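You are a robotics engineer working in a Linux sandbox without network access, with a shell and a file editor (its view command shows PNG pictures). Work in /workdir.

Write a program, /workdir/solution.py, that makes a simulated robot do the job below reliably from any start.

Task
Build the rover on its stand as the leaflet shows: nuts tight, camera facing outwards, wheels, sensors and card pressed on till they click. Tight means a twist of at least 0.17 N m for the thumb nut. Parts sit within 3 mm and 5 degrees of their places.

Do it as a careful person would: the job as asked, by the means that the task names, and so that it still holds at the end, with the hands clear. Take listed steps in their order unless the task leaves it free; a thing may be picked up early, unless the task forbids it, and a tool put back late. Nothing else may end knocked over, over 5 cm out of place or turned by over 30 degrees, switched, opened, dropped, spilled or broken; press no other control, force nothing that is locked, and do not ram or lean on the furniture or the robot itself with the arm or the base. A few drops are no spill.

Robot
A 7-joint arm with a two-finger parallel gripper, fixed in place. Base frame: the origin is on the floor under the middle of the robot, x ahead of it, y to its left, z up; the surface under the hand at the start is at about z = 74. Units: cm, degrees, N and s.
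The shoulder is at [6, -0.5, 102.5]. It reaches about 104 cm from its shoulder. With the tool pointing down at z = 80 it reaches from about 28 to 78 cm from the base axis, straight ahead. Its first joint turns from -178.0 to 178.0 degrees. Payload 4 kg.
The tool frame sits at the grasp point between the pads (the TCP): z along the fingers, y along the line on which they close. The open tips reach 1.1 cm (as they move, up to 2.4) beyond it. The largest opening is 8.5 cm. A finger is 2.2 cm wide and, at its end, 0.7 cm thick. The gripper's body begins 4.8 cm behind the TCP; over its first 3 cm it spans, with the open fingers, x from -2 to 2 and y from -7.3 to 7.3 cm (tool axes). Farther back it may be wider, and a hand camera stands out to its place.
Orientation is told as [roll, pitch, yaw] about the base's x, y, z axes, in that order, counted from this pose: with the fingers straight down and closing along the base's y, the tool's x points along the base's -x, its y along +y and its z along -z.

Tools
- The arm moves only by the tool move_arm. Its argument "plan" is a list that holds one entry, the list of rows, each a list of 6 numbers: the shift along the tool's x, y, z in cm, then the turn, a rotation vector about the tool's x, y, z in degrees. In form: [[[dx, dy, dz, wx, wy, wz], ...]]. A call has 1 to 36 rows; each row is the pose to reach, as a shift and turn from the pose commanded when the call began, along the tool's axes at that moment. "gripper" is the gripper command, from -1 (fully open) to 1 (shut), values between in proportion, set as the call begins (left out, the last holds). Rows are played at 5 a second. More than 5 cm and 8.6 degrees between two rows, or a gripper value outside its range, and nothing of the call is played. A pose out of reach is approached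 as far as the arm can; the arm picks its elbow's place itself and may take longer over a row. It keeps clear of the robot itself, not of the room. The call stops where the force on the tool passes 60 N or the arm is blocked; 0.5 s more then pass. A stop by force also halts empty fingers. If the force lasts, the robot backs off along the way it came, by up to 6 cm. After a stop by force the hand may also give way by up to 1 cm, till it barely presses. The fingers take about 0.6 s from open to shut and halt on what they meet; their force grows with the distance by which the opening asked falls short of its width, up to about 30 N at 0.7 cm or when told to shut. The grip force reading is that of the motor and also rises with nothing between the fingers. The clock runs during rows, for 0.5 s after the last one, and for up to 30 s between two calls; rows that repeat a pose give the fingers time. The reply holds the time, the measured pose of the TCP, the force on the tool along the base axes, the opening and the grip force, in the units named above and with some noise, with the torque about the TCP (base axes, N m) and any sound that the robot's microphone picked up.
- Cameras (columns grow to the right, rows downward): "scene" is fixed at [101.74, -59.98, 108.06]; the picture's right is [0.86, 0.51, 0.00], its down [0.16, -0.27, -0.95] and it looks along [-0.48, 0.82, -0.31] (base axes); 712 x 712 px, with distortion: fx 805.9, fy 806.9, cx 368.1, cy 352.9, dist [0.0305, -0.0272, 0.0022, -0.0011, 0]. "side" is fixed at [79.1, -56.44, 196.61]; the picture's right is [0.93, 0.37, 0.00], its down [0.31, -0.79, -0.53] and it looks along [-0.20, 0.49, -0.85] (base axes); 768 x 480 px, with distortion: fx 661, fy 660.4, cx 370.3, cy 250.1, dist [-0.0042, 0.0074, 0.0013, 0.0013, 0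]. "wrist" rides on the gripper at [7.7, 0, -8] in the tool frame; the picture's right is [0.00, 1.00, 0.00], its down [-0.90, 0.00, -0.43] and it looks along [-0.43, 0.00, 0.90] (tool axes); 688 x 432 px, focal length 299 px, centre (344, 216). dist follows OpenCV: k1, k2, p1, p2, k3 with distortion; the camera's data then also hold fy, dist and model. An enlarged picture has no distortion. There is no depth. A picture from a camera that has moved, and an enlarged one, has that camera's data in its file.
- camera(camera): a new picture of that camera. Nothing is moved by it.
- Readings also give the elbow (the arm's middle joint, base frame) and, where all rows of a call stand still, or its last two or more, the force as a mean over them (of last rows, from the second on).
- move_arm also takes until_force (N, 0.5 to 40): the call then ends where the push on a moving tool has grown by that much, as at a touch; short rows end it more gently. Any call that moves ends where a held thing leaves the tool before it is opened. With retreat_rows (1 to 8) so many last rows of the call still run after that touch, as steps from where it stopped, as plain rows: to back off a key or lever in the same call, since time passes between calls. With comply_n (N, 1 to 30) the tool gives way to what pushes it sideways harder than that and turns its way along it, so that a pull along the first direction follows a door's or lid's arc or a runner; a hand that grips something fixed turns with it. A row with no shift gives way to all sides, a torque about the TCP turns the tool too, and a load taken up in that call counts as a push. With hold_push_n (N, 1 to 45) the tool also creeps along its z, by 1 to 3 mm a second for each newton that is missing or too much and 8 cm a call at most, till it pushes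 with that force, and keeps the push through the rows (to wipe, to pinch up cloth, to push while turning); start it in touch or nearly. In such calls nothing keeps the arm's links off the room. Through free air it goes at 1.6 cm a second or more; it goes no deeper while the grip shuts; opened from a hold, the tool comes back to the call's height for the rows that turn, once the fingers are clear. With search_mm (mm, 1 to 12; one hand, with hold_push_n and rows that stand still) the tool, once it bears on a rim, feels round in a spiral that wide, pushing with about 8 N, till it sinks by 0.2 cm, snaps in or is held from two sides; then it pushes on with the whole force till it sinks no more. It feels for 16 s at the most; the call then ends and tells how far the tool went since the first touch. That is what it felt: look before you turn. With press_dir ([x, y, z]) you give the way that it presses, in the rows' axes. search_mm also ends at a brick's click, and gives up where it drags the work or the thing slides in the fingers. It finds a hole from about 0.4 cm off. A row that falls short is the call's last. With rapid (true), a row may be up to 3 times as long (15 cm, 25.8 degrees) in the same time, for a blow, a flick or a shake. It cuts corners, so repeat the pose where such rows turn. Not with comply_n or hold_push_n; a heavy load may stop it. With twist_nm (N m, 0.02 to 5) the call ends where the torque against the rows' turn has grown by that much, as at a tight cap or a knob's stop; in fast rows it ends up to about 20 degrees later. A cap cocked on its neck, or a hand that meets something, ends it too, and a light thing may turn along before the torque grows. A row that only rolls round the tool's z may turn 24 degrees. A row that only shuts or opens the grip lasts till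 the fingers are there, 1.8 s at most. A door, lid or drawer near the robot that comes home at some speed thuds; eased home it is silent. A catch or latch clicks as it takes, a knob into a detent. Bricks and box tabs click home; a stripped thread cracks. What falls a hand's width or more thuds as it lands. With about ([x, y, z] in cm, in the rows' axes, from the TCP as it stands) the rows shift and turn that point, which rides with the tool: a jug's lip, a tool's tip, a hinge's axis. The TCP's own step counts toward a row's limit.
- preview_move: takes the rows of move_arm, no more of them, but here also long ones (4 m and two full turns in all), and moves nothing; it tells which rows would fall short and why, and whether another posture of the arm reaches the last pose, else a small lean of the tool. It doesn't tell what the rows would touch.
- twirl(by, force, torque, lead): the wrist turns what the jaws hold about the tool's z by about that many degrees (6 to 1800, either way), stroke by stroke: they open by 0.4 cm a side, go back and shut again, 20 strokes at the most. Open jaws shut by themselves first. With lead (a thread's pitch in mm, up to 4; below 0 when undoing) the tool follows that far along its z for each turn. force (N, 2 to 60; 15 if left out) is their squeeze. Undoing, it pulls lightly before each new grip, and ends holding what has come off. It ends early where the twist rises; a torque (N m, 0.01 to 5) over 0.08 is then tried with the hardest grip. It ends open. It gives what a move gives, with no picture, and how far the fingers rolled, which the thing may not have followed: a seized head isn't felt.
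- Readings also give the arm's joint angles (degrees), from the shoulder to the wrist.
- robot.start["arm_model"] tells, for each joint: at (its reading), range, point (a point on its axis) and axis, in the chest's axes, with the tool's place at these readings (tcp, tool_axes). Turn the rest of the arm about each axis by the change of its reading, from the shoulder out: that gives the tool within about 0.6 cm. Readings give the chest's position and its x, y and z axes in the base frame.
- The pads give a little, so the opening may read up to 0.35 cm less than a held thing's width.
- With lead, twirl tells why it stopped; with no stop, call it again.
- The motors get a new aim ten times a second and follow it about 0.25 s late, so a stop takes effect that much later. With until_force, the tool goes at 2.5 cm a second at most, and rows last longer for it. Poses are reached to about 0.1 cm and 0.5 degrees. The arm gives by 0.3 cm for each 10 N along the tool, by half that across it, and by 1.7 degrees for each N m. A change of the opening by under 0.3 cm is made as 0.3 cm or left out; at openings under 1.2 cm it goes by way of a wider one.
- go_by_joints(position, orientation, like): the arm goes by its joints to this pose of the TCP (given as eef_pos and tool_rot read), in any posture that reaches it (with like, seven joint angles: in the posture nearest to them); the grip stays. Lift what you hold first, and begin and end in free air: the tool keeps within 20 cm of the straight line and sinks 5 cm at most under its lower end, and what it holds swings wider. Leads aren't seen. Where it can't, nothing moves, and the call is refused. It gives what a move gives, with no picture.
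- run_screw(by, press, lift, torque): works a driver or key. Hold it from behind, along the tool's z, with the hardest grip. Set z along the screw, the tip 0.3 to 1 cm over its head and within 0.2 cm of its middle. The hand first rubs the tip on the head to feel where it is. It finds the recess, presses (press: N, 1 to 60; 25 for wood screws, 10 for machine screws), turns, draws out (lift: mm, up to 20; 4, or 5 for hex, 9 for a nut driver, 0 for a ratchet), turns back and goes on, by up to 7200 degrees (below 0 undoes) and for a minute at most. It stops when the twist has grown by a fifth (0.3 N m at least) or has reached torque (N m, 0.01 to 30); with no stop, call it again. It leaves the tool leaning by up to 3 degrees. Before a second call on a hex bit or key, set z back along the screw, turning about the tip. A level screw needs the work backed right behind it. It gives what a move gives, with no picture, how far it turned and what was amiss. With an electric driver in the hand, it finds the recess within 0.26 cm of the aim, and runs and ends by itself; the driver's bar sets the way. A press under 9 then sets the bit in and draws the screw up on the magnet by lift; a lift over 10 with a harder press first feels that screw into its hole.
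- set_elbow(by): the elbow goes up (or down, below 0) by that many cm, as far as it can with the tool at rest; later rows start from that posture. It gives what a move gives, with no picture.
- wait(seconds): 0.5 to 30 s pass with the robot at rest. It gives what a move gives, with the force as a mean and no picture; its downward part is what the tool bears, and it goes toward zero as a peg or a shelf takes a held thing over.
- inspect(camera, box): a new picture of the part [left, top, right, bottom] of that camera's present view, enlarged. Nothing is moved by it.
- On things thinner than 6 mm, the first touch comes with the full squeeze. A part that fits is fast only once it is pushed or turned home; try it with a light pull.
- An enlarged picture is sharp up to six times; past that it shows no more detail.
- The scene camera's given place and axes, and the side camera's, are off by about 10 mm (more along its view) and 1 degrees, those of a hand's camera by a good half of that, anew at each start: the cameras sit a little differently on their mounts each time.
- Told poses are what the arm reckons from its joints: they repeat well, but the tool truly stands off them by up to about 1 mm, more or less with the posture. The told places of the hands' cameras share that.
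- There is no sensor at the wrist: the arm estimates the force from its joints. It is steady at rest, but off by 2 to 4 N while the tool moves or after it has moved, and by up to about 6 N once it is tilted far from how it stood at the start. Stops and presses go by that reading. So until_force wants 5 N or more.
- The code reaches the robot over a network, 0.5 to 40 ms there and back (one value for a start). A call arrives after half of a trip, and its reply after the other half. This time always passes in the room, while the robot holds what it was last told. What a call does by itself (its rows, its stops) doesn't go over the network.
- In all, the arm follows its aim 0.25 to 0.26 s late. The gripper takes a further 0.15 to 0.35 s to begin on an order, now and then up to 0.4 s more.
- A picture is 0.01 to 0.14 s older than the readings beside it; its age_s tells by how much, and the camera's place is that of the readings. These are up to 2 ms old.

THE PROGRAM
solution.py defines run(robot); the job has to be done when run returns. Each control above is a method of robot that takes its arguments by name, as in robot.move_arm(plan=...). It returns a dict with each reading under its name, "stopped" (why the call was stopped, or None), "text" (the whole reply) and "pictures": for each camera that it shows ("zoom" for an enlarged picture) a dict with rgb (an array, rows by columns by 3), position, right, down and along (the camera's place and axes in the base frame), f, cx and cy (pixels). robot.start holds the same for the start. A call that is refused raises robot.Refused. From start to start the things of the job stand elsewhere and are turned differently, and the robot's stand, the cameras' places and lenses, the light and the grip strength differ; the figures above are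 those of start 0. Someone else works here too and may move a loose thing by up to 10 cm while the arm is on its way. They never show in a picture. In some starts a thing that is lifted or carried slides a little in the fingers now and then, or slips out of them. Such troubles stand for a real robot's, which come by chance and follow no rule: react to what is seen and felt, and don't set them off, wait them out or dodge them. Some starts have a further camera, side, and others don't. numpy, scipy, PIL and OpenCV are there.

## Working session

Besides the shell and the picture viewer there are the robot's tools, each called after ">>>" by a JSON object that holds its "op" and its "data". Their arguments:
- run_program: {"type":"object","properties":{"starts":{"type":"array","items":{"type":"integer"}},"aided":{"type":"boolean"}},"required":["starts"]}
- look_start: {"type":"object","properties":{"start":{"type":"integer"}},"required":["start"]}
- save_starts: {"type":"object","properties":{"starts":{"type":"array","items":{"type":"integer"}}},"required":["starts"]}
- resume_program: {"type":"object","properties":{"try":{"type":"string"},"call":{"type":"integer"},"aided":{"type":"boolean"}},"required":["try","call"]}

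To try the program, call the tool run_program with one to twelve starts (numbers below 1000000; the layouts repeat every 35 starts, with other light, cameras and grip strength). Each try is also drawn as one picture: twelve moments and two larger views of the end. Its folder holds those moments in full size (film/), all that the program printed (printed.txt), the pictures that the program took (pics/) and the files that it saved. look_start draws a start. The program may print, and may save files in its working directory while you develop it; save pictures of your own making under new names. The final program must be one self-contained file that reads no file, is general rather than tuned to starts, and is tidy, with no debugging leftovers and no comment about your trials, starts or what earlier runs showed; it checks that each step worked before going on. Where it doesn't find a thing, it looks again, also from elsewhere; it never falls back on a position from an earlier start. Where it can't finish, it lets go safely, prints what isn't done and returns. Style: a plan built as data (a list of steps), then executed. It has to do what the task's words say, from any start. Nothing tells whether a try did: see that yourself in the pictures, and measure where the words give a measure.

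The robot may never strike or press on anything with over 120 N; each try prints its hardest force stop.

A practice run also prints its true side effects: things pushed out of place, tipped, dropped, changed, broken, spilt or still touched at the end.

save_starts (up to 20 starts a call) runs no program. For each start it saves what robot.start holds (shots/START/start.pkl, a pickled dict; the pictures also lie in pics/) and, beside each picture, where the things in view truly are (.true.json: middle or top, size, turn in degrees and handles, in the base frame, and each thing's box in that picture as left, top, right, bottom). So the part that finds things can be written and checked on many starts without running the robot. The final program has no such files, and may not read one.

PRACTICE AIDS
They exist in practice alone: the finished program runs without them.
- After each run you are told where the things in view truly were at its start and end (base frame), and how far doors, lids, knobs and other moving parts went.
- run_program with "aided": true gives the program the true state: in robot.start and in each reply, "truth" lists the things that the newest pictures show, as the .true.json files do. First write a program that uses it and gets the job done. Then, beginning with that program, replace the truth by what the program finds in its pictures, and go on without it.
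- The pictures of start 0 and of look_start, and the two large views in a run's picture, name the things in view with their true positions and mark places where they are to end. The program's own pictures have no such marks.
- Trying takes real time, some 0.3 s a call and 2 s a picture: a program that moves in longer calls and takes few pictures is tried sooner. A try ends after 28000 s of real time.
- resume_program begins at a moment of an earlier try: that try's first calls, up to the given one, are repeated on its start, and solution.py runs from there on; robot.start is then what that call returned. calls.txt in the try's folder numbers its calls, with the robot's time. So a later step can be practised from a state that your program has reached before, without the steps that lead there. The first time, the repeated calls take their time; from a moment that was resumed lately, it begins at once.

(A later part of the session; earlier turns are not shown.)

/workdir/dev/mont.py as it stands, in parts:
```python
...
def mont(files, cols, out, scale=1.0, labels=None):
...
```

```bash
cd /workdir && ls -la . src dev runs && cat src/10_geom.py src/20_models.py
```

```text
.:
total 64
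drwxr-xr-x  8 agent agent  4096 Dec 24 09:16 .
drwxr-xr-x 22 root  root   4096 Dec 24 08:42 ..
drwxr-xr-x  2 agent agent  4096 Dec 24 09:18 dev
drwxr-xr-x  2 agent agent  4096 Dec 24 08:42 pics
drwxr-xr-x 10 agent agent  4096 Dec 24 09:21 runs
drwxr-xr-x 37 agent agent  4096 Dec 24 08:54 shots
-rw-r--r--  1 agent agent 30449 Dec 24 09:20 solution.py
drwxr-xr-x  2 agent agent  4096 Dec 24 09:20 src
drwxr-xr-x  3 agent agent  4096 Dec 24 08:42 start0

dev:
total 56
drwxr-xr-x 2 agent agent 4096 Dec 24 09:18 .
drwxr-xr-x 8 agent agent 4096 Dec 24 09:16 ..
-rw-r--r-- 1 agent agent 2413 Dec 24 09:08 base0.py
-rw-r--r-- 1 agent agent 1687 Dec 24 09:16 calib0.py
-rw-r--r-- 1 agent agent 3157 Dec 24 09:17 dimfit.py
-rw-r--r-- 1 agent agent 1463 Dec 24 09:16 lib.py
-rw-r--r-- 1 agent agent  569 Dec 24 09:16 m1.py
-rw-r--r-- 1 agent agent 2335 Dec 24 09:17 m2.py
-rw-r--r-- 1 agent agent 1494 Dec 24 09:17 m3.py
-rw-r--r-- 1 agent agent 3665 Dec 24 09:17 m4.py
-rw-r--r-- 1 agent agent  832 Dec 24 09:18 m5.py
-rw-r--r-- 1 agent agent  864 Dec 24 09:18 m6.py
-rw-r--r-- 1 agent agent  795 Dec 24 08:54 mont.py
-rw-r--r-- 1 agent agent  875 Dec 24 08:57 st1.py

runs:
total 40
drwxr-xr-x 10 agent agent 4096 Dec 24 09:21 .
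drwxr-xr-x  8 agent agent 4096 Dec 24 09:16 ..
drwxr-xr-x  4 agent agent 4096 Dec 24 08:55 003_start6
drwxr-xr-x  4 agent agent 4096 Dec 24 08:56 004_start6
drwxr-xr-x  4 agent agent 4096 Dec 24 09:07 005_start0
drwxr-xr-x  4 agent agent 4096 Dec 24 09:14 006_start0
drwxr-xr-x  4 agent agent 4096 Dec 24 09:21 007_start35
drwxr-xr-x  4 agent agent 4096 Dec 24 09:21 007_start36
drwxr-xr-x  4 agent agent 4096 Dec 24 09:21 007_start37
drwxr-xr-x  4 agent agent 4096 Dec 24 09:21 007_start38

src:
total 40
drwxr-xr-x 2 agent agent 4096 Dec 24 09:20 .
drwxr-xr-x 8 agent agent 4096 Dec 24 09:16 ..
-rw-r--r-- 1 agent agent 7814 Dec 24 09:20 10_geom.py
-rw-r--r-- 1 agent agent 6535 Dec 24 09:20 20_models.py
-rw-r--r-- 1 agent agent 8134 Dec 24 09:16 30_vision.py
-rw-r--r-- 1 agent agent 7137 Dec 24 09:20 40_arm.py
"""Builds the rover of the leaflet on its stand.

Parts are found by fitting solid models to pictures of the hand camera, which is
first calibrated against the stand. PLAN, at the end, lists the leaflet's steps.
Lengths are in cm and angles in degrees; a pose is a 4 x 4 matrix.
"""
import functools
import itertools
from dataclasses import dataclass, field

import cv2
import numpy as np
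from scipy.spatial.transform import Rotation

X, Y, Z = np.eye(3)


# ---------------------------------------------------------------- poses

def shift(x=0.0, y=0.0, z=0.0):
    pose = np.eye(4)
    pose[:3, 3] = x, y, z
    return pose


def turn(vector):
    """The turn by a rotation vector."""
    pose = np.eye(4)
    pose[:3, :3] = cv2.Rodrigues(np.radians(np.asarray(vector, float)))[0]
    return pose


def inverse(pose):
    back = np.eye(4)
    back[:3, :3] = pose[:3, :3].T
    back[:3, 3] = -pose[:3, 3] @ pose[:3, :3]
    return back


def carry(pose, points):
    """Points of the pose's frame, told in the outer frame."""
    return np.asarray(points) @ pose[:3, :3].T + pose[:3, 3]


def nudged(pose, step):
    """The pose shifted by step[:3] and turned on the spot by step[3:], in the outer axes."""
    moved = turn(step[3:]) @ pose
    moved[:3, 3] = pose[:3, 3] + step[:3]
    return moved


def step_between(first, second):
    """The step for which nudged(first, step) is second."""
    spin = Rotation.from_matrix(second[:3, :3] @ first[:3, :3].T).as_rotvec(degrees=True)
    return np.r_[second[:3, 3] - first[:3, 3], spin]


def apart(first, second):
    """Distance and angle between two poses."""
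    step = step_between(first, second)
    return norm(step[:3]), norm(step[3:])


def norm(vector):
    return float(np.linalg.norm(vector))


def unit(vectors):
    return vectors / (np.linalg.norm(vectors, axis=-1, keepdims=True) + 1e-12)


def heading(vector):
    return float(np.degrees(np.arctan2(vector[1], vector[0])))


def angle_between(first, second):
    return float(np.degrees(np.arccos(np.clip(unit(first) @ unit(second), -1, 1))))


def wrapped(angle):
    return (angle + 180) % 360 - 180


# ---------------------------------------------------------------- solid models

def circle(radius, x=0.0, y=0.0):
    angles = np.linspace(0, 2 * np.pi, 48 if radius > 0.6 else 24, endpoint=False)
    return np.c_[x + radius * np.cos(angles), y + radius * np.sin(angles)]


def oblong(half_x, half_y, x=0.0, y=0.0, corner=0.0):
    signs = np.array([(1, 1), (-1, 1), (-1, -1), (1, -1)])
    middles = signs * (half_x - corner, half_y - corner) + (x, y)
    if not corner:
        return middles
    angles = np.radians(np.arange(4)[:, None] * 90 + np.linspace(0, 90, 6))
    return (middles[:, None] + corner * np.stack([np.cos(angles), np.sin(angles)], -1)).reshape(-1, 2)


ALONG_X = turn(unit(np.ones(3)) * 120)  # outlines in (y, z), drawn out along x
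ALONG_Y = turn(X * 90)  # outlines in (x, z), drawn out along -y


class Shape:
    """Convex pieces, with sample points on their edges and on their coloured faces."""

    def __init__(self, spacing):
        self.spacing = spacing
        self.edges = np.zeros((0, 14))  # point, tangent, two face normals, smooth, weight
        self.faces = np.zeros((0, 7))  # point, normal, colour
        self.planes = np.zeros((0, 4))  # normal, offset
        self.first_planes = []
        self.corners = np.zeros((0, 3))

    def _add_edges(self, starts, ends, normals, others, weight, contour=True):
        rows = []
        for start, end, normal, other in zip(starts, ends, normals, others):
            length = norm(end - start)
            count = max(1, round(length / self.spacing + 0.013))
            smooth = contour and normal @ other > 0.9
            share = weight * min(1.0, 2 * length / self.spacing)
            rows += [np.r_[start + (end - start) * (k + 0.5) / count, (end - start) / length,
                           normal, other, smooth, share] for k in range(count)]
        if weight:
            self.edges = np.vstack([self.edges, rows])

    def _add_faces(self, polygons, normals, colour):
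        triangles = [(p[0], p[k], p[k + 1], normal) for p, normal in zip(polygons, normals)
                     for k in range(1, len(p) - 1)]
        a, b, c, normal = np.array(triangles).transpose(1, 0, 2)
        areas = np.cumsum(np.linalg.norm(np.cross(b - a, c - a), axis=1) / 2)
        count = max(4, int(areas[-1] / (1.7 * self.spacing) ** 2))
        pick = np.searchsorted(areas, (np.arange(count) + 0.5) * areas[-1] / count)
        spread = (0.5 + np.arange(count)[:, None] * (0.754878, 0.569840)) % 1
        spread = np.where(spread.sum(1, keepdims=True) > 1, 1 - spread, spread)
        points = a[pick] + spread[:, :1] * (b - a)[pick] + spread[:, 1:] * (c - a)[pick]
        self.faces = np.vstack([self.faces, np.c_[points, normal[pick], np.full(count, colour)]])

    def prism(self, outline, low, high, colour, frame=np.eye(4), top=None, weights=(1, 1, 1)):
        """Adds a piece; weights tell how far its lower, side and upper edges are to be trusted."""
        top = outline if top is None else top
        lower = carry(frame, np.c_[outline, np.full(len(outline), low)])
        upper = carry(frame, np.c_[top, np.full(len(top), high)])
        lower_next, upper_next = np.roll(lower, -1, 0), np.roll(upper, -1, 0)
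        sides = unit(np.cross(lower_next - lower, upper - lower))
        sides *= np.sign(((lower - lower.mean(0)) * sides).sum(1))[:, None]
        up = np.tile(frame[:3, 2], (len(lower), 1))
        self._add_edges(lower, lower_next, sides, -up, weights[0])
        self._add_edges(lower, upper, sides, np.roll(sides, 1, 0), weights[1])
        self._add_edges(upper, upper_next, sides, up, weights[2])
        self._add_faces([lower, upper, *np.stack([lower, lower_next, upper_next, upper], 1)],
                        [-up[0], up[0], *sides], colour)
        kept = slice(None, None, 2 if len(lower) > 24 else 1)
        normals = np.vstack([sides[kept], -up[0], up[0]])
        anchors = np.vstack([lower[kept], lower[0], upper[0]])
        self.first_planes.append(len(self.planes))
        self.planes = np.vstack([self.planes, np.c_[normals, (normals * anchors).sum(1)]])
        self.corners = np.vstack([self.corners, lower[kept], upper[kept]])
        return self

    def mark(self, outline, level, frame=np.eye(4), facing=1, weight=1.0):
        """Adds the border of a hole or a patch on a flat face."""
        points = carry(frame, np.c_[outline, np.full(len(outline), level)])
        normals = np.tile(facing * frame[:3, 2], (len(points), 1))
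        self._add_edges(points, np.roll(points, -1, 0), normals, normals, weight, contour=False)
        return self

    @property
    def middle(self):
        return (self.corners.min(0) + self.corners.max(0)) / 2

    @property
    def radius(self):
        return float(np.linalg.norm(self.corners - self.middle, axis=1).max())

    def distance(self, points):
        """How far the points are outside, at the least; below zero inside."""
        heights = points @ self.planes[:, :3].T - self.planes[:, 3]
        return np.maximum.reduceat(heights, self.first_planes, axis=1).min(1)

    def hides(self, points, eye, margin=-0.03):
        """Which points are out of the eye's sight, with the shape grown by the margin."""
        heights = (points @ self.planes[:, :3].T - self.planes[:, 3] - margin).astype(np.float32)
        rates = ((eye - points) @ self.planes[:, :3].T + 1e-9).astype(np.float32)
        crossings = -heights / rates
        enter = np.maximum.reduceat(np.where(rates < 0, crossings, 0), self.first_planes, axis=1)
        leave = np.minimum.reduceat(np.where(rates > 0, crossings, 1), self.first_planes, axis=1)
        return (np.maximum(enter, 0) < np.minimum(leave, 1)).any(1)


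# ---------------------------------------------------------------- the kit

BLUE, RED, ORANGE, YELLOW, GREEN, DARK, PALE, STEEL, WOOD = range(9)
BOTH = (-1, 1)
POST_X, POST_TOP = 5.2, 6.4  # the chassis' threaded posts
CAMERA_X, SLOT_Y = 8.6, -3.8  # the deck's small socket and its card slot
SHADED_FOOT = (0.25, 1, 1)


def between(x0, x1, y0, y1):
    return oblong(abs(x1 - x0) / 2, abs(y1 - y0) / 2, (x0 + x1) / 2, (y0 + y1) / 2)


def stand_shape():
    shape = Shape(0.25).prism(oblong(9.1, 3.97), 0, 0.6, STEEL, weights=(0.1, 1, 1))
    shape.prism(oblong(6.965, 2.97), 0.6, 2.98, DARK, weights=SHADED_FOOT)
    for end in BOTH:
        shape.prism(circle(0.345, end * 2.7), 2.98, 3.45, STEEL, weights=SHADED_FOOT)
        shape.mark(circle(0.23, end * 2.7), 3.61, weight=3)
        for side in BOTH:
            shape.mark(circle(0.337, end * 8.31, side * 2.8), 0.64)
    return shape


def leaflet_shape():
    board = np.array([(0, 0), (0.3, 0), (14.3, 27.4), (14, 27.5)])
    return Shape(0.8).prism(board, -21.1, 21.1, PALE, ALONG_Y)


def rest_shape():
    shape = Shape(0.22).prism(between(-6.72, 6.72, -2.39, 2.39), 0, 0.47, WOOD, weights=SHADED_FOOT)
    for x, outer, inner in ((-4.33, 1.49, 0.94), (1.68, 1.09, 0.6)):
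        shape.prism(circle(outer, x), 0.47, 1.77, WOOD, weights=SHADED_FOOT).mark(circle(inner, x), 1.77)
    return shape.prism(oblong(0.5, 2, 5.6), 0.47, 1.58, WOOD, weights=SHADED_FOOT)


def chassis_shape():
    shape = Shape(0.25).prism(oblong(7.8, 5.4, corner=0.8), 0, 0.4, BLUE, weights=SHADED_FOOT)
    for end in BOTH:
        x = end * POST_X
        shape.mark(circle(0.39, end * 2.7), 0.4, weight=2)
        shape.prism(oblong(0.89, 0.94, x), 0.4, 1.98, BLUE)
        shape.prism(circle(0.3, x), 1.98, POST_TOP - 0.1, STEEL).mark(circle(0.2, x), POST_TOP, weight=3)
        shape.prism(between(-1.98, 1.98, end * 3.68, end * 3.99), 0.4, 1.58, BLUE)
        for side in BOTH:
            shape.prism(between(end * 1.72, end * 1.99, side * 2.23, side * 3.68), 0.4, 1.17, BLUE)
            for wall in BOTH:
                shape.prism(between(x + wall * 1.16, x + wall * 1.49, side * 3.31, side * 5.08), 0.4, 1.35, BLUE)
                shape.prism(between(x + wall * 0.5, x + wall * 1.49, side * 5.08, side * 5.39), 0.4, 1.68, BLUE)
    return shape


def deck_shape():
    shape = Shape(0.22).prism(oblong(8.6, 4.6, 1.4, corner=0.8), 0, 0.4, PALE, weights=SHADED_FOOT)
    for end in BOTH:
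        shape.mark(circle(0.35, end * POST_X), 0.4, weight=2)
    for x, outer, inner in ((0, 1.48, 0.92), (CAMERA_X, 1.08, 0.62)):
        shape.prism(circle(outer, x), 0.4, 1.6, DARK).mark(circle(inner, x), 1.6)
    return shape.prism(oblong(2.58, 0.45, 0, SLOT_Y), 0.4, 1.3, PALE).mark(oblong(2.26, 0.2, 0, SLOT_Y), 1.3)


def battery_shape():
    shape = Shape(0.15).prism(oblong(3.56, 1.6, corner=0.2), 0.06, 2.12, RED, weights=SHADED_FOOT)
    for end in BOTH:
        shape.prism(oblong(0.13, 1.64, end * 2.4), 0.02, 2.18, STEEL)
    return shape


def motor_shape():
    shape = Shape(0.1).prism(oblong(0.885, 1.07), 0.03, 2.17, YELLOW)
    for radius, start, end, colour in ((1.1, -3.1, -2.7, DARK), (1.1, -2.7, -0.885, STEEL),
                                       (0.4, 0.885, 1.47, STEEL), (0.25, 1.47, 2.43, STEEL)):
        shape.prism(circle(radius, 0, 1.1), start, end, colour, ALONG_X, weights=(0.7, 1, 0.7))
    return shape


def clamp_shape():
    shape = Shape(0.15).prism(oblong(4.8, 1.45, corner=0.3), 0.4, 1.2, ORANGE)
    shape.mark(circle(0.34), 1.2, weight=2).mark(circle(0.4), 0.4, facing=-1)
    for end, side in itertools.product(BOTH, BOTH):
        shape.prism(between(end * 3.32, end * 4.8, side * 1.17, side * 1.43), 0, 0.4, ORANGE, weights=(0.5, 1, 0))
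    return shape


def spacer_shape():
    shape = Shape(0.08).prism(circle(0.9), 0.04, 1.76, PALE)
    return shape.mark(circle(0.345), 1.77, weight=1.5).mark(circle(0.345), 0.03, facing=-1, weight=1.5)


def nut_shape():
    shape = Shape(0.08).prism(circle(0.89), 0, 0.45, YELLOW, weights=(0.5, 0.5, 0.5))
    shape.prism(circle(1.23), 0.45, 1.22, YELLOW)
    return shape.mark(circle(0.33), 1.24, weight=2).mark(circle(0.33), 0, facing=-1, weight=2)


def camera_shape():
    shape = Shape(0.1).prism(oblong(0.9, 1.79, corner=0.25), 1.25, 3.1, PALE)
    return shape.prism(circle(0.48), 0, 1.25, DARK).prism(circle(0.735, 0, 2.2), 0.9, 1.42, DARK, ALONG_X)


def lidar_shape():
    shape = Shape(0.12)
    for radius, low, high in ((0.79, 0, 1.08), (2.1, 1.08, 2.38), (2.0, 3.37, 3.89)):
        shape.prism(circle(radius), low, high, DARK)
    return shape.prism(circle(1.9), 2.38, 3.37, DARK, weights=(0.3, 1, 0))


def card_shape():
    """It lies on one of its two shields, with the contacts towards x."""
    shape = Shape(0.1).prism(oblong(2.1, 2.2), 0.43, 0.65, GREEN)
    shield = between(-1.8, 0.3, -1.5, 1.5)
    shape.prism(shield, 0.65, 1.07, STEEL, weights=(0.3, 0.3, 1)).prism(shield, 0, 0.43, STEEL, weights=(1, 0.3, 0.3))
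    for level, facing in ((0.65, 1), (0.43, -1)):
        for y in np.linspace(-1.8, 1.8, 10):
            shape.mark(oblong(0.31, 0.13, 1.7, y), level, facing=facing, weight=0.3)
        for y in (-1.2, 0, 1.2):
            shape.mark(oblong(0.23, 0.31, 0.63, y), level + 0.04 * facing, facing=facing, weight=0.3)
    contacts = [(1.7, y, 0.54 + 0.11 * side, 0, 0, side, YELLOW) for y in np.linspace(-1.8, 1.8, 10) for side in BOTH]
    shape.faces = np.vstack([shape.faces[shape.faces[:, 0] < 1.3], contacts])
    return shape


def wheel_shape():
    """Its bore is in the underside."""
    shape = Shape(0.15).prism(circle(2.78), 0.2, 1.6, DARK).prism(circle(1.95), 0.02, 1.78, YELLOW, weights=(1.5, 0, 1.5))
    return shape.mark(circle(1.8), 1.78).mark(circle(0.655), 1.8).mark(circle(0.33), 0, facing=-1)


@functools.cache
def finger_shape(opening):
    """The fingers in the tool's frame, as far as they hide things from the hand camera."""
    shape, inner, tip = Shape(3), opening / 2, tip_reach(opening)
    pad = oblong(1.15, 2, 0, tip - 1.95, corner=0.45)
    knuckle = np.array([(inner - 0.25, tip - 3.7), (inner + 1.6, tip - 3.7), (inner + 3.3, tip - 4.3),
                        (7.5, -9), (0.5, -9)])
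    for side in BOTH:
        shape.prism(pad, *sorted((side * inner, side * (inner + 0.75))), DARK, ALONG_Y)
        shape.prism(between(-0.85, 0.85, side * (inner + 0.5), side * (inner + 1.4)), tip - 4, tip - 0.55, DARK)
        shape.prism(knuckle * (side, 1), -1.7, 1.7, DARK, ALONG_X)
    return shape.prism(oblong(2, 4), -9, -4.6, DARK)
```

```bash
cd /workdir && cat src/30_vision.py src/40_arm.py dev/lib.py dev/mont.py; tail -40 solution.py
```

```text
# ---------------------------------------------------------------- fitting models to pictures

TOLD_MOUNT = np.array([[0, -0.90256, -0.43056, 7.7], [1, 0, 0, 0], [0, -0.43056, 0.90256, -8], [0, 0, 0, 1]])


class View:
    """A picture of the hand camera, the tool's pose for it and the camera's mount on the tool."""

    def __init__(self, picture, mount):
        self.rgb = picture["rgb"]
        self.focal, self.centre = picture["f"], np.array([picture["cx"], picture["cy"]]) - 0.5
        self.size = np.array(self.rgb.shape[1::-1])
        told = shift(*picture["position"])
        told[:3, :3] = Rotation.from_matrix(np.c_[picture["right"], picture["down"], picture["along"]]).as_matrix()
        self.tool, self.mount = told @ inverse(TOLD_MOUNT), mount
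        self.screens = []  # (shape, pose) of what may stand in the way of the sight
        self.tones = np.log(cv2.GaussianBlur(self.rgb.astype(np.float32), (0, 0), 0.8) + 30)
        grey = self.tones.mean(2, keepdims=True)
        self.vivid = grey + 1.7 * (self.tones - grey)
        self.slopes = slopes_of(self.vivid)
        self.grain = max(0.004, float(np.median(np.linalg.norm(self.slopes[0][::4, ::4], axis=2))))

    @property
    def camera(self):
        return self.tool @ self.mount

    def pixels(self, seen):
        """Pixels of points that are told in the camera's frame."""
        return self.centre + self.focal * seen[..., :2] / np.maximum(seen[..., 2:], 0.5)

    def project(self, points):
        return self.pixels(carry(inverse(self.camera), points))

    def on_level(self, pixels, height):
        """Where the rays of the pixels meet a level plane."""
        flat = (np.asarray(pixels, float) - self.centre) / self.focal
        rays = np.concatenate([flat, np.ones_like(flat[..., :1])], -1) @ self.camera[:3, :3].T
        return self.camera[:3, 3] + rays * (height - self.camera[2, 3]) / np.minimum(rays[..., 2:], -0.05)

    def holds(self, pixels, border=2):
        return ((pixels > border) & (pixels < self.size - 1 - border)).all(-1)

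    def sees(self, shape, pose, points):
        """Which of the shape's own points are in the picture and not hidden."""
        eye, placed = self.camera[:3, 3], carry(pose, points)
        seen = self.holds(self.project(placed))
        seen[seen] = ~shape.hides(points[seen], carry(inverse(pose), eye))
        for screen, screen_pose in self.screens:
            back = inverse(screen_pose)
            seen[seen] = ~screen.hides(carry(back, placed[seen]), carry(back, eye), margin=0.04)
        return seen

    def edges_of(self, shape, pose, most=700):
        edges = shape.edges
        sight = unit(carry(inverse(pose), self.camera[:3, 3]) - edges[:, :3])
        first, second = (edges[:, 6:9] * sight).sum(1), (edges[:, 9:12] * sight).sum(1)
        edges = thinned(edges[np.where(edges[:, 12] > 0, first * second < 0, np.maximum(first, second) > 0.1)], most)
        return edges[self.sees(shape, pose, edges[:, :3])]

    def faces_of(self, shape, pose, most=300):
        faces = shape.faces
        sight = unit(carry(inverse(pose), self.camera[:3, 3]) - faces[:, :3])
        faces = thinned(faces[(faces[:, 3:6] * sight).sum(1) > 0.35], most)
        return faces[self.sees(shape, pose, faces[:, :3] + 0.05 * faces[:, 3:6])]

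    def outline(self, edges, pose):
        """Pixels of edge samples and the picture's directions across them."""
        pixels = self.project(carry(pose, edges[:, :3]))
        along = unit(self.project(carry(pose, edges[:, :3] + 0.01 * edges[:, 3:6])) - pixels)
        return pixels, along[:, ::-1] * (1, -1)


def thinned(rows, most):
    return rows if len(rows) <= most else rows[np.linspace(0, len(rows) - 1, most).astype(int)]


def slopes_of(image):
    return [cv2.Sobel(image, cv2.CV_32F, dx, 1 - dx, scale=1 / 8) for dx in (1, 0)]


def sampled(image, pixels):
    grid = pixels.astype(np.float32)
    return cv2.remap(image, grid[..., 0], grid[..., 1], cv2.INTER_LINEAR, borderMode=cv2.BORDER_REPLICATE)


class EdgeMatch:
    """For each visible edge sample of a posed shape, the picture's edges within reach of it."""

    def __init__(self, view, shape, pose, reach):
        self.view, self.edges = view, view.edges_of(shape, pose)
        if not len(self.edges):
            self.edges = shape.edges[:1] * np.r_[np.ones(13), 0]
        self.scale = view.focal / max(3.0, carry(inverse(view.camera) @ pose, shape.middle)[2])
        self.origins, self.across = view.outline(self.edges, pose)
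        span = int(np.clip(reach * self.scale, 3, 40)) + 1
        steps = np.arange(-span, span + 1)
        line = self.origins[:, None] + steps[:, None] * self.across[:, None]
        aside = 1.3 * (self.across[:, ::-1] * (1, -1))[:, None]
        by_x, by_y = (sum(sampled(slope, line + k * aside) for k in (-1, 0, 1)) / 3 for slope in view.slopes)
        cos, sin = self.across[:, :1, None], self.across[:, 1:, None]
        steep = np.linalg.norm(by_x * cos + by_y * sin, axis=2)
        askew = np.linalg.norm(by_x * sin - by_y * cos, axis=2)[:, 1:-1]
        before, here, after = steep[:, :-2], steep[:, 1:-1], steep[:, 2:]
        clear = np.maximum(here - 1.5 * askew - view.grain, 0) * ((here >= before) & (here > after))
        places = steps[1:-1] + np.clip((after - before) / (2 * (2 * here - before - after) + 1e-9), -0.5, 0.5)
        best = np.argsort(-clear, axis=1)[:, :3]
        clear = np.take_along_axis(clear, best, 1)
        self.places = np.take_along_axis(places, best, 1)
        self.strengths = clear / (clear + 2 * view.grain + 0.008)

    def offsets(self, in_camera):
        """How far the samples have moved across their edges, for a pose told in the camera's frame."""
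        return ((self.view.pixels(carry(in_camera, self.edges[:, :3])) - self.origins) * self.across).sum(1)

    def gaps(self, offsets, tolerance):
        """The way to each sample's likeliest edge, in pixels, and the trust in it."""
        gaps = self.places - offsets[:, None]
        trust = self.strengths * np.exp(-0.5 * (gaps / max(0.9, tolerance * self.scale)) ** 2)
        pick = np.arange(len(gaps)), trust.argmax(1)
        return gaps[pick], trust[pick] * self.edges[:, 13]


def adjust(matches, in_cameras, values, spreads, tolerances):
    """Robust least squares over values, expected near zero; in_cameras(values) gives each match's pose."""
    def offsets(at):
        return [match.offsets(pose) for match, pose in zip(matches, in_cameras(at))]

    prior = np.diag(1 / np.square(spreads))
    base = np.concatenate(offsets(values))
    rates = np.stack([(np.concatenate(offsets(values + step)) - base) / 1e-3
                      for step in 1e-3 * np.eye(len(values))], 1)
    for tolerance in tolerances:
        gaps, trust = np.concatenate([match.gaps(now, tolerance) for match, now in zip(matches, offsets(values))], 1)
        weighted = rates.T * trust * 0.1
        values = values + np.linalg.solve(weighted @ rates + prior, weighted @ gaps - prior @ values)
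    return values


LYING = (3, 3, 0.003, 0.02, 0.02, 30)  # spreads of a pose's six values
LEANING = (3, 3, 0.1, 2, 2, 30)
FREE = (3, 3, 3, 30, 30, 30)


def fit(views, shape, pose, spreads=LYING, reaches=(0.4, 0.2, 0.08)):
    """The pose near the given one whose edges agree best with the pictures."""
    centred, back = pose @ shift(*shape.middle), shift(*-shape.middle)
    cameras = [inverse(view.camera) for view in views]
    step = np.zeros(6)
    for reach in reaches:
        matches = [EdgeMatch(view, shape, nudged(centred, step) @ back, reach) for view in views]
        step = adjust(matches, lambda at: [camera @ nudged(centred, at) @ back for camera in cameras],
                      step, spreads, reach * np.array([0.6, 0.6, 0.45, 0.35, 0.25, 0.25]))
    return nudged(centred, step) @ back


def edge_score(view, shape, pose, tolerance=0.04):
    """From 0 to 1: how much of the shape's visible outline the picture shows."""
    match = EdgeMatch(view, shape, pose, 2 * tolerance)
    trust = match.gaps(np.zeros(len(match.edges)), tolerance)[1]
    return float(trust.sum() / (match.edges[:, 13].sum() + 3))


# ---------------------------------------------------------------- the arm

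POINTING_DOWN = np.diag([-1.0, 1.0, -1.0, 1.0])
FULL_OPENING = 8.5


class Trouble(Exception):
    """Something did not go as planned; it may be tried again."""


def tip_reach(opening):
    """How far the finger tips stand beyond the TCP: they swing on links."""
    return float(np.sqrt(5.715 ** 2 - (opening / 2 - 0.55) ** 2) - 3.275)


def lean_of(pose):
    """The rotation vector that takes a tool from straight down to the pose's direction."""
    return unit(np.cross(-Z, pose[:3, 2])) * angle_between(-Z, pose[:3, 2])


class Arm:
    """Moves the tool to poses of the base frame, and takes the hand camera's pictures."""

    def __init__(self, robot):
        self.robot, self.reply = robot, robot.start
        joints = np.array(robot.start["arm_model"]["point"])
        self.shoulder = np.r_[joints[0, :2], joints[1, 2]] + robot.start["chest position"]
        self.upper_arm, self.forearm = norm(joints[3] - joints[1]), norm(joints[5] - joints[3])
        self.hand = norm(joints[5] - robot.start["arm_model"]["tcp"])
        self.mount = TOLD_MOUNT
        self.bias = np.zeros(3)  # the tool's place as the pictures tell it, less its reading
        self.aim = self.pose
        self.twist = self.polar(self.pose)[3]

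    @property
    def pose(self):
        pose = shift(*(self.reply["eef_pos"] + self.bias))
        pose[:3, :3] = Rotation.from_euler("xyz", self.reply["tool_rot"], degrees=True).as_matrix()
        return pose @ POINTING_DOWN

    @property
    def opening(self):
        return self.reply["grip_width"]

    def polar(self, pose):
        """Radius, bearing and height about the shoulder, the wrist's twist, and the tool's lean."""
        out, lean = pose[:3, 3] - self.shoulder, lean_of(pose)
        bearing = heading(out)
        twist = wrapped(heading((turn(-lean) @ pose)[:3, 0]) - bearing)
        return np.r_[norm(out[:2]), bearing, pose[2, 3], twist, carry(turn(-Z * bearing), lean)[:2]]

    def from_polar(self, radius, bearing, height, twist=0.0, lean_left=0.0, lean_in=0.0):
        return (shift(*self.shoulder[:2], height) @ turn(Z * bearing) @ shift(radius)
                @ turn((lean_left, lean_in, 0)) @ turn(Z * (twist + 180)) @ POINTING_DOWN)

    def slack(self, pose):
        """About how many cm the pose lies inside what the arm reaches with its elbow up."""
        wrist = pose[:3, 3] - self.hand * pose[:3, 2] - self.shoulder
        span = norm(wrist)
        slack = min(self.upper_arm + self.forearm - 0.8 - span, span - 27)
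        if slack < 0:
            return slack
        along = (span ** 2 + self.upper_arm ** 2 - self.forearm ** 2) / (2 * span)
        upward = unit(Z - wrist * wrist[2] / span ** 2)
        elbow = along * wrist / span + np.sqrt(self.upper_arm ** 2 - along ** 2) * upward
        return min(slack, (110 - angle_between(wrist - elbow, pose[:3, 2])) / 3)

    def call(self, control, aim=None, **arguments):
        """Runs a control of the robot and keeps track of the pose that it is told to hold."""
        try:
            self.reply = getattr(self.robot, control)(**arguments)
        except self.robot.Refused as refusal:
            raise Trouble(f"{control} was refused: {refusal}") from refusal
        distance, angle = apart(self.pose, self.aim if aim is None else aim)
        if distance > 0.2 or angle > 1 or self.reply["stopped"]:
            self.aim = self.pose
        elif aim is not None:
            self.aim = aim
        self.twist += wrapped(self.polar(self.aim)[3] - self.twist)
        return self.reply

    def follow(self, poses, opening=None, **options):
        """Plays the poses as rows; tells whether the last one was reached."""
        if opening is not None:
            options["gripper"] = float(np.clip(1 - 2 * opening / FULL_OPENING, -1, 1))
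        for first in range(0, len(poses), 20):
            chunk, back = poses[first:first + 20], inverse(self.aim)
            rows = [step_between(np.eye(4), back @ pose).tolist() for pose in chunk]
            self.call("move_arm", chunk[-1], plan=[rows], **options)
            distance, angle = apart(self.pose, chunk[-1])
            if self.reply["stopped"] or distance > 0.8 or angle > 3:
                return False
        return True

    def line(self, goal, pace=3.0, settle=0, **options):
        """Goes straight to the goal, by at most pace cm a row."""
        step = step_between(self.aim, goal)
        count = int(max(norm(step[:3]) / pace, norm(step[3:]) / 7)) + 1
        return self.follow([nudged(self.aim, step * min(1, (k + 1) / count)) for k in range(count + settle)], **options)

    def arc(self, start, goal):
        """Poses on a way round the shoulder that keeps the wrist's twist within its range."""
        first, last = self.polar(start), self.polar(goal)
        first[3] = self.twist + wrapped(first[3] - self.twist)
        if abs(last[3]) > 165 and abs(first[3] - last[3]) > 300:
            last[3] -= 360 * np.sign(last[3])
        fine = [self.from_polar(*values) for values in np.linspace(first, last, 21)]
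        count = int(20 * np.max([np.divide(apart(*pair), (4, 7.5)) for pair in zip(fine, fine[1:])])) + 1
        return [self.from_polar(*values) for values in np.linspace(first, last, count + 1)[1:]]

    def unwind(self, goal):
        """Goes to the goal by the joints, into the posture with the elbow upright."""
        _, bearing, _, twist, *_ = self.polar(goal)
        angles = Rotation.from_matrix((goal @ POINTING_DOWN)[:3, :3]).as_euler("xyz", degrees=True)
        self.call("go_by_joints", goal, position=(goal[:3, 3] - self.bias).tolist(), orientation=angles.tolist(),
                  like=[bearing, 15, 0, 90, 0, 60, twist])
        self.twist = self.polar(self.aim)[3]

    def grip(self, opening):
        self.follow([self.aim] * 3, opening)

    def look(self, points=None, margin=1.0):
        """A picture, enlarged to the given points and a margin round them."""
        if points is None:
            picture = self.robot.camera(camera="wrist")["pictures"]["wrist"]
        else:
            whole = self.robot.start["pictures"]["wrist"]
            size = np.array(whole["rgb"].shape[1::-1])
            seen = carry(inverse(self.pose @ self.mount), points)
            depths = np.maximum(seen[:, 2:], 4)
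            low, high = ((whole["f"] * (seen[:, :2] + side * margin) / depths + (whole["cx"], whole["cy"]))
                         .clip(0, size) for side in BOTH)
            low, high = low.min(0), high.max(0)
            half = size / 2 * np.clip(((high - low) / size).max(), 0.2, 1)
            middle = ((low + high) / 2).clip(half, size - half)
            box = np.r_[middle - half, middle + half].round().astype(int).tolist()
            picture = self.robot.inspect(camera="wrist", box=box)["pictures"]["zoom"]
        view = View(picture, self.mount)
        drift = view.tool[:3, 3] - self.pose[:3, 3]
        self.bias, self.aim = self.bias + drift, shift(*drift) @ self.aim
        view.screens.append((finger_shape(round(self.opening, 1)), view.tool))
        return view

import glob,sys,pickle,json,time
sys.path.insert(0,'/workdir/dev')
for _f in sorted(glob.glob('/workdir/src/*.py')):
    exec(compile(open(_f).read(),_f,'exec'),globals())
from mont import mont
np.set_printoptions(precision=3,suppress=True,linewidth=160)
def overlay(view,items,k=1.0,col=(0,255,0)):
    im=cv2.resize(view.rgb[...,::-1],None,fx=k,fy=k,interpolation=cv2.INTER_CUBIC)
    for shape,pose in items:
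        e=view.edges_of(shape,pose,3000)
        if not len(e): continue
        px,n=view.outline(e,pose); px=(px+.5)*k-.5
        for p in px: cv2.circle(im,(int(p[0]*16),int(p[1]*16)),10,col,-1,cv2.LINE_AA,4)
    return im
def ortho(view,pose,z,xr,yr,k=50):
    xs=np.arange(xr[0],xr[1],1/k); ys=np.arange(yr[1],yr[0],-1/k)
    P=np.stack([*np.meshgrid(xs,ys),np.full((len(ys),len(xs)),z)],-1)
    px=view.project(carry(pose,P)).astype(np.float32)
    im=cv2.remap(view.rgb[...,::-1].copy(),px[...,0],px[...,1],cv2.INTER_CUBIC); o=im.copy()
    for x in range(int(np.ceil(xr[0])),int(xr[1])+1):
        u=int(round((x-xr[0])*k)); cv2.line(o,(u,0),(u,len(ys)),(0,255,0),1); cv2.putText(o,str(x),(u+2,len(ys)-3),0,.4,(0,0,255)); cv2.putText(im,str(x),(u+2,len(ys)-3),0,.4,(0,0,255))
    for y in range(int(np.ceil(yr[0])),int(yr[1])+1):
        u=int(round((yr[1]-y)*k)); cv2.line(o,(0,u),(len(xs),u),(0,255,0),1); cv2.putText(o,str(y),(2,u-2),0,.4,(0,0,255)); cv2.putText(im,str(y),(2,u-2),0,.4,(0,0,255))
    return cv2.addWeighted(im,.75,o,.25,0)
import sys, cv2, numpy as np
def mont(files, cols, out, scale=1.0, labels=None):
    ims=[cv2.imread(f) if isinstance(f,str) else f for f in files]
    ims=[cv2.resize(i,None,fx=scale,fy=scale,interpolation=cv2.INTER_AREA if scale<1 else cv2.INTER_CUBIC) for i in ims]
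    h=max(i.shape[0] for i in ims); w=max(i.shape[1] for i in ims)
    rows=(len(ims)+cols-1)//cols
    M=np.zeros((rows*h,cols*w,3),np.uint8)
    for k,i in enumerate(ims):
        r,c=divmod(k,cols); M[r*h:r*h+i.shape[0],c*w:c*w+i.shape[1]]=i
        lab=labels[k] if labels else (files[k][-28:] if isinstance(files[k],str) else str(k))
        cv2.putText(M,str(lab),(c*w+3,r*h+14),0,0.45,(0,255,255),1)
    cv2.imwrite(out,M)
if __name__=='__main__':
    mont(sys.argv[4:],int(sys.argv[1]),sys.argv[2],float(sys.argv[3]))

    def look(self, points=None, margin=1.0):
        """A picture, enlarged to the given points and a margin round them."""
        if points is None:
            picture = self.robot.camera(camera="wrist")["pictures"]["wrist"]
        else:
            whole = self.robot.start["pictures"]["wrist"]
            size = np.array(whole["rgb"].shape[1::-1])
            seen = carry(inverse(self.pose @ self.mount), points)
            depths = np.maximum(seen[:, 2:], 4)
            low, high = ((whole["f"] * (seen[:, :2] + side * margin) / depths + (whole["cx"], whole["cy"]))
                         .clip(0, size) for side in BOTH)
            low, high = low.min(0), high.max(0)
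            half = size / 2 * np.clip(((high - low) / size).max(), 0.2, 1)
            middle = ((low + high) / 2).clip(half, size - half)
            box = np.r_[middle - half, middle + half].round().astype(int).tolist()
            picture = self.robot.inspect(camera="wrist", box=box)["pictures"]["zoom"]
        view = View(picture, self.mount)
        drift = view.tool[:3, 3] - self.pose[:3, 3]
        self.bias, self.aim = self.bias + drift, shift(*drift) @ self.aim
        view.screens.append((finger_shape(round(self.opening, 1)), view.tool))
        return view

import pickle
def run(robot):
    arm=Arm(robot); log=[]
    def shot(name,box=None):
        c=robot.inspect(camera='wrist',box=box)['pictures']['zoom'] if box else robot.camera(camera='wrist')['pictures']['wrist']
        log.append((name,c,{k:v for k,v in arm.reply.items() if k!='pictures'}))
    try: arm.unwind(arm.from_polar(42,35,118,0,0,-38))
    except Trouble as t: print('TROUBLE',t)
    arm.line(arm.aim,settle=1)
    print(arm.reply['joint angles'])
    shot('wide')
    for r,b,l in [(56,28,-28),(56,-3,-28),(44,5,-8),(44,45,-8),(44,85,-8),(56,90,-28),(56,59,-28)]:
        g=arm.from_polar(r,b,109,0,0,l); p=arm.arc(arm.aim,g); ok=arm.follow(p+[g]*2)
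        if not ok: print(arm.reply['text'])
        shot('survey',[129,0,559,270])
    print(arm.reply['joint angles'])
    pickle.dump(log,open('log.pkl','wb'))
```

```bash
cd /workdir/dev && cat > v7.py <<'E'
from lib import *
import sys
log=pickle.load(open(f'../runs/007_start{sys.argv[1]}/log.pkl','rb'))
mont([l[1]['rgb'][...,::-1] for l in log],3,'/tmp/a.png',0.9,labels=[str(i) for i in range(len(log))])
E
python v7.py 35; cat ../runs/007_start35/printed.txt | head -30
```

```text
[33.5, -11.6, -1.0, 104.0, -0.3, 49.6, 0.7]
[47.4, 15.7, -15.1, 87.1, 6.5, 49.8, -5.0]
```

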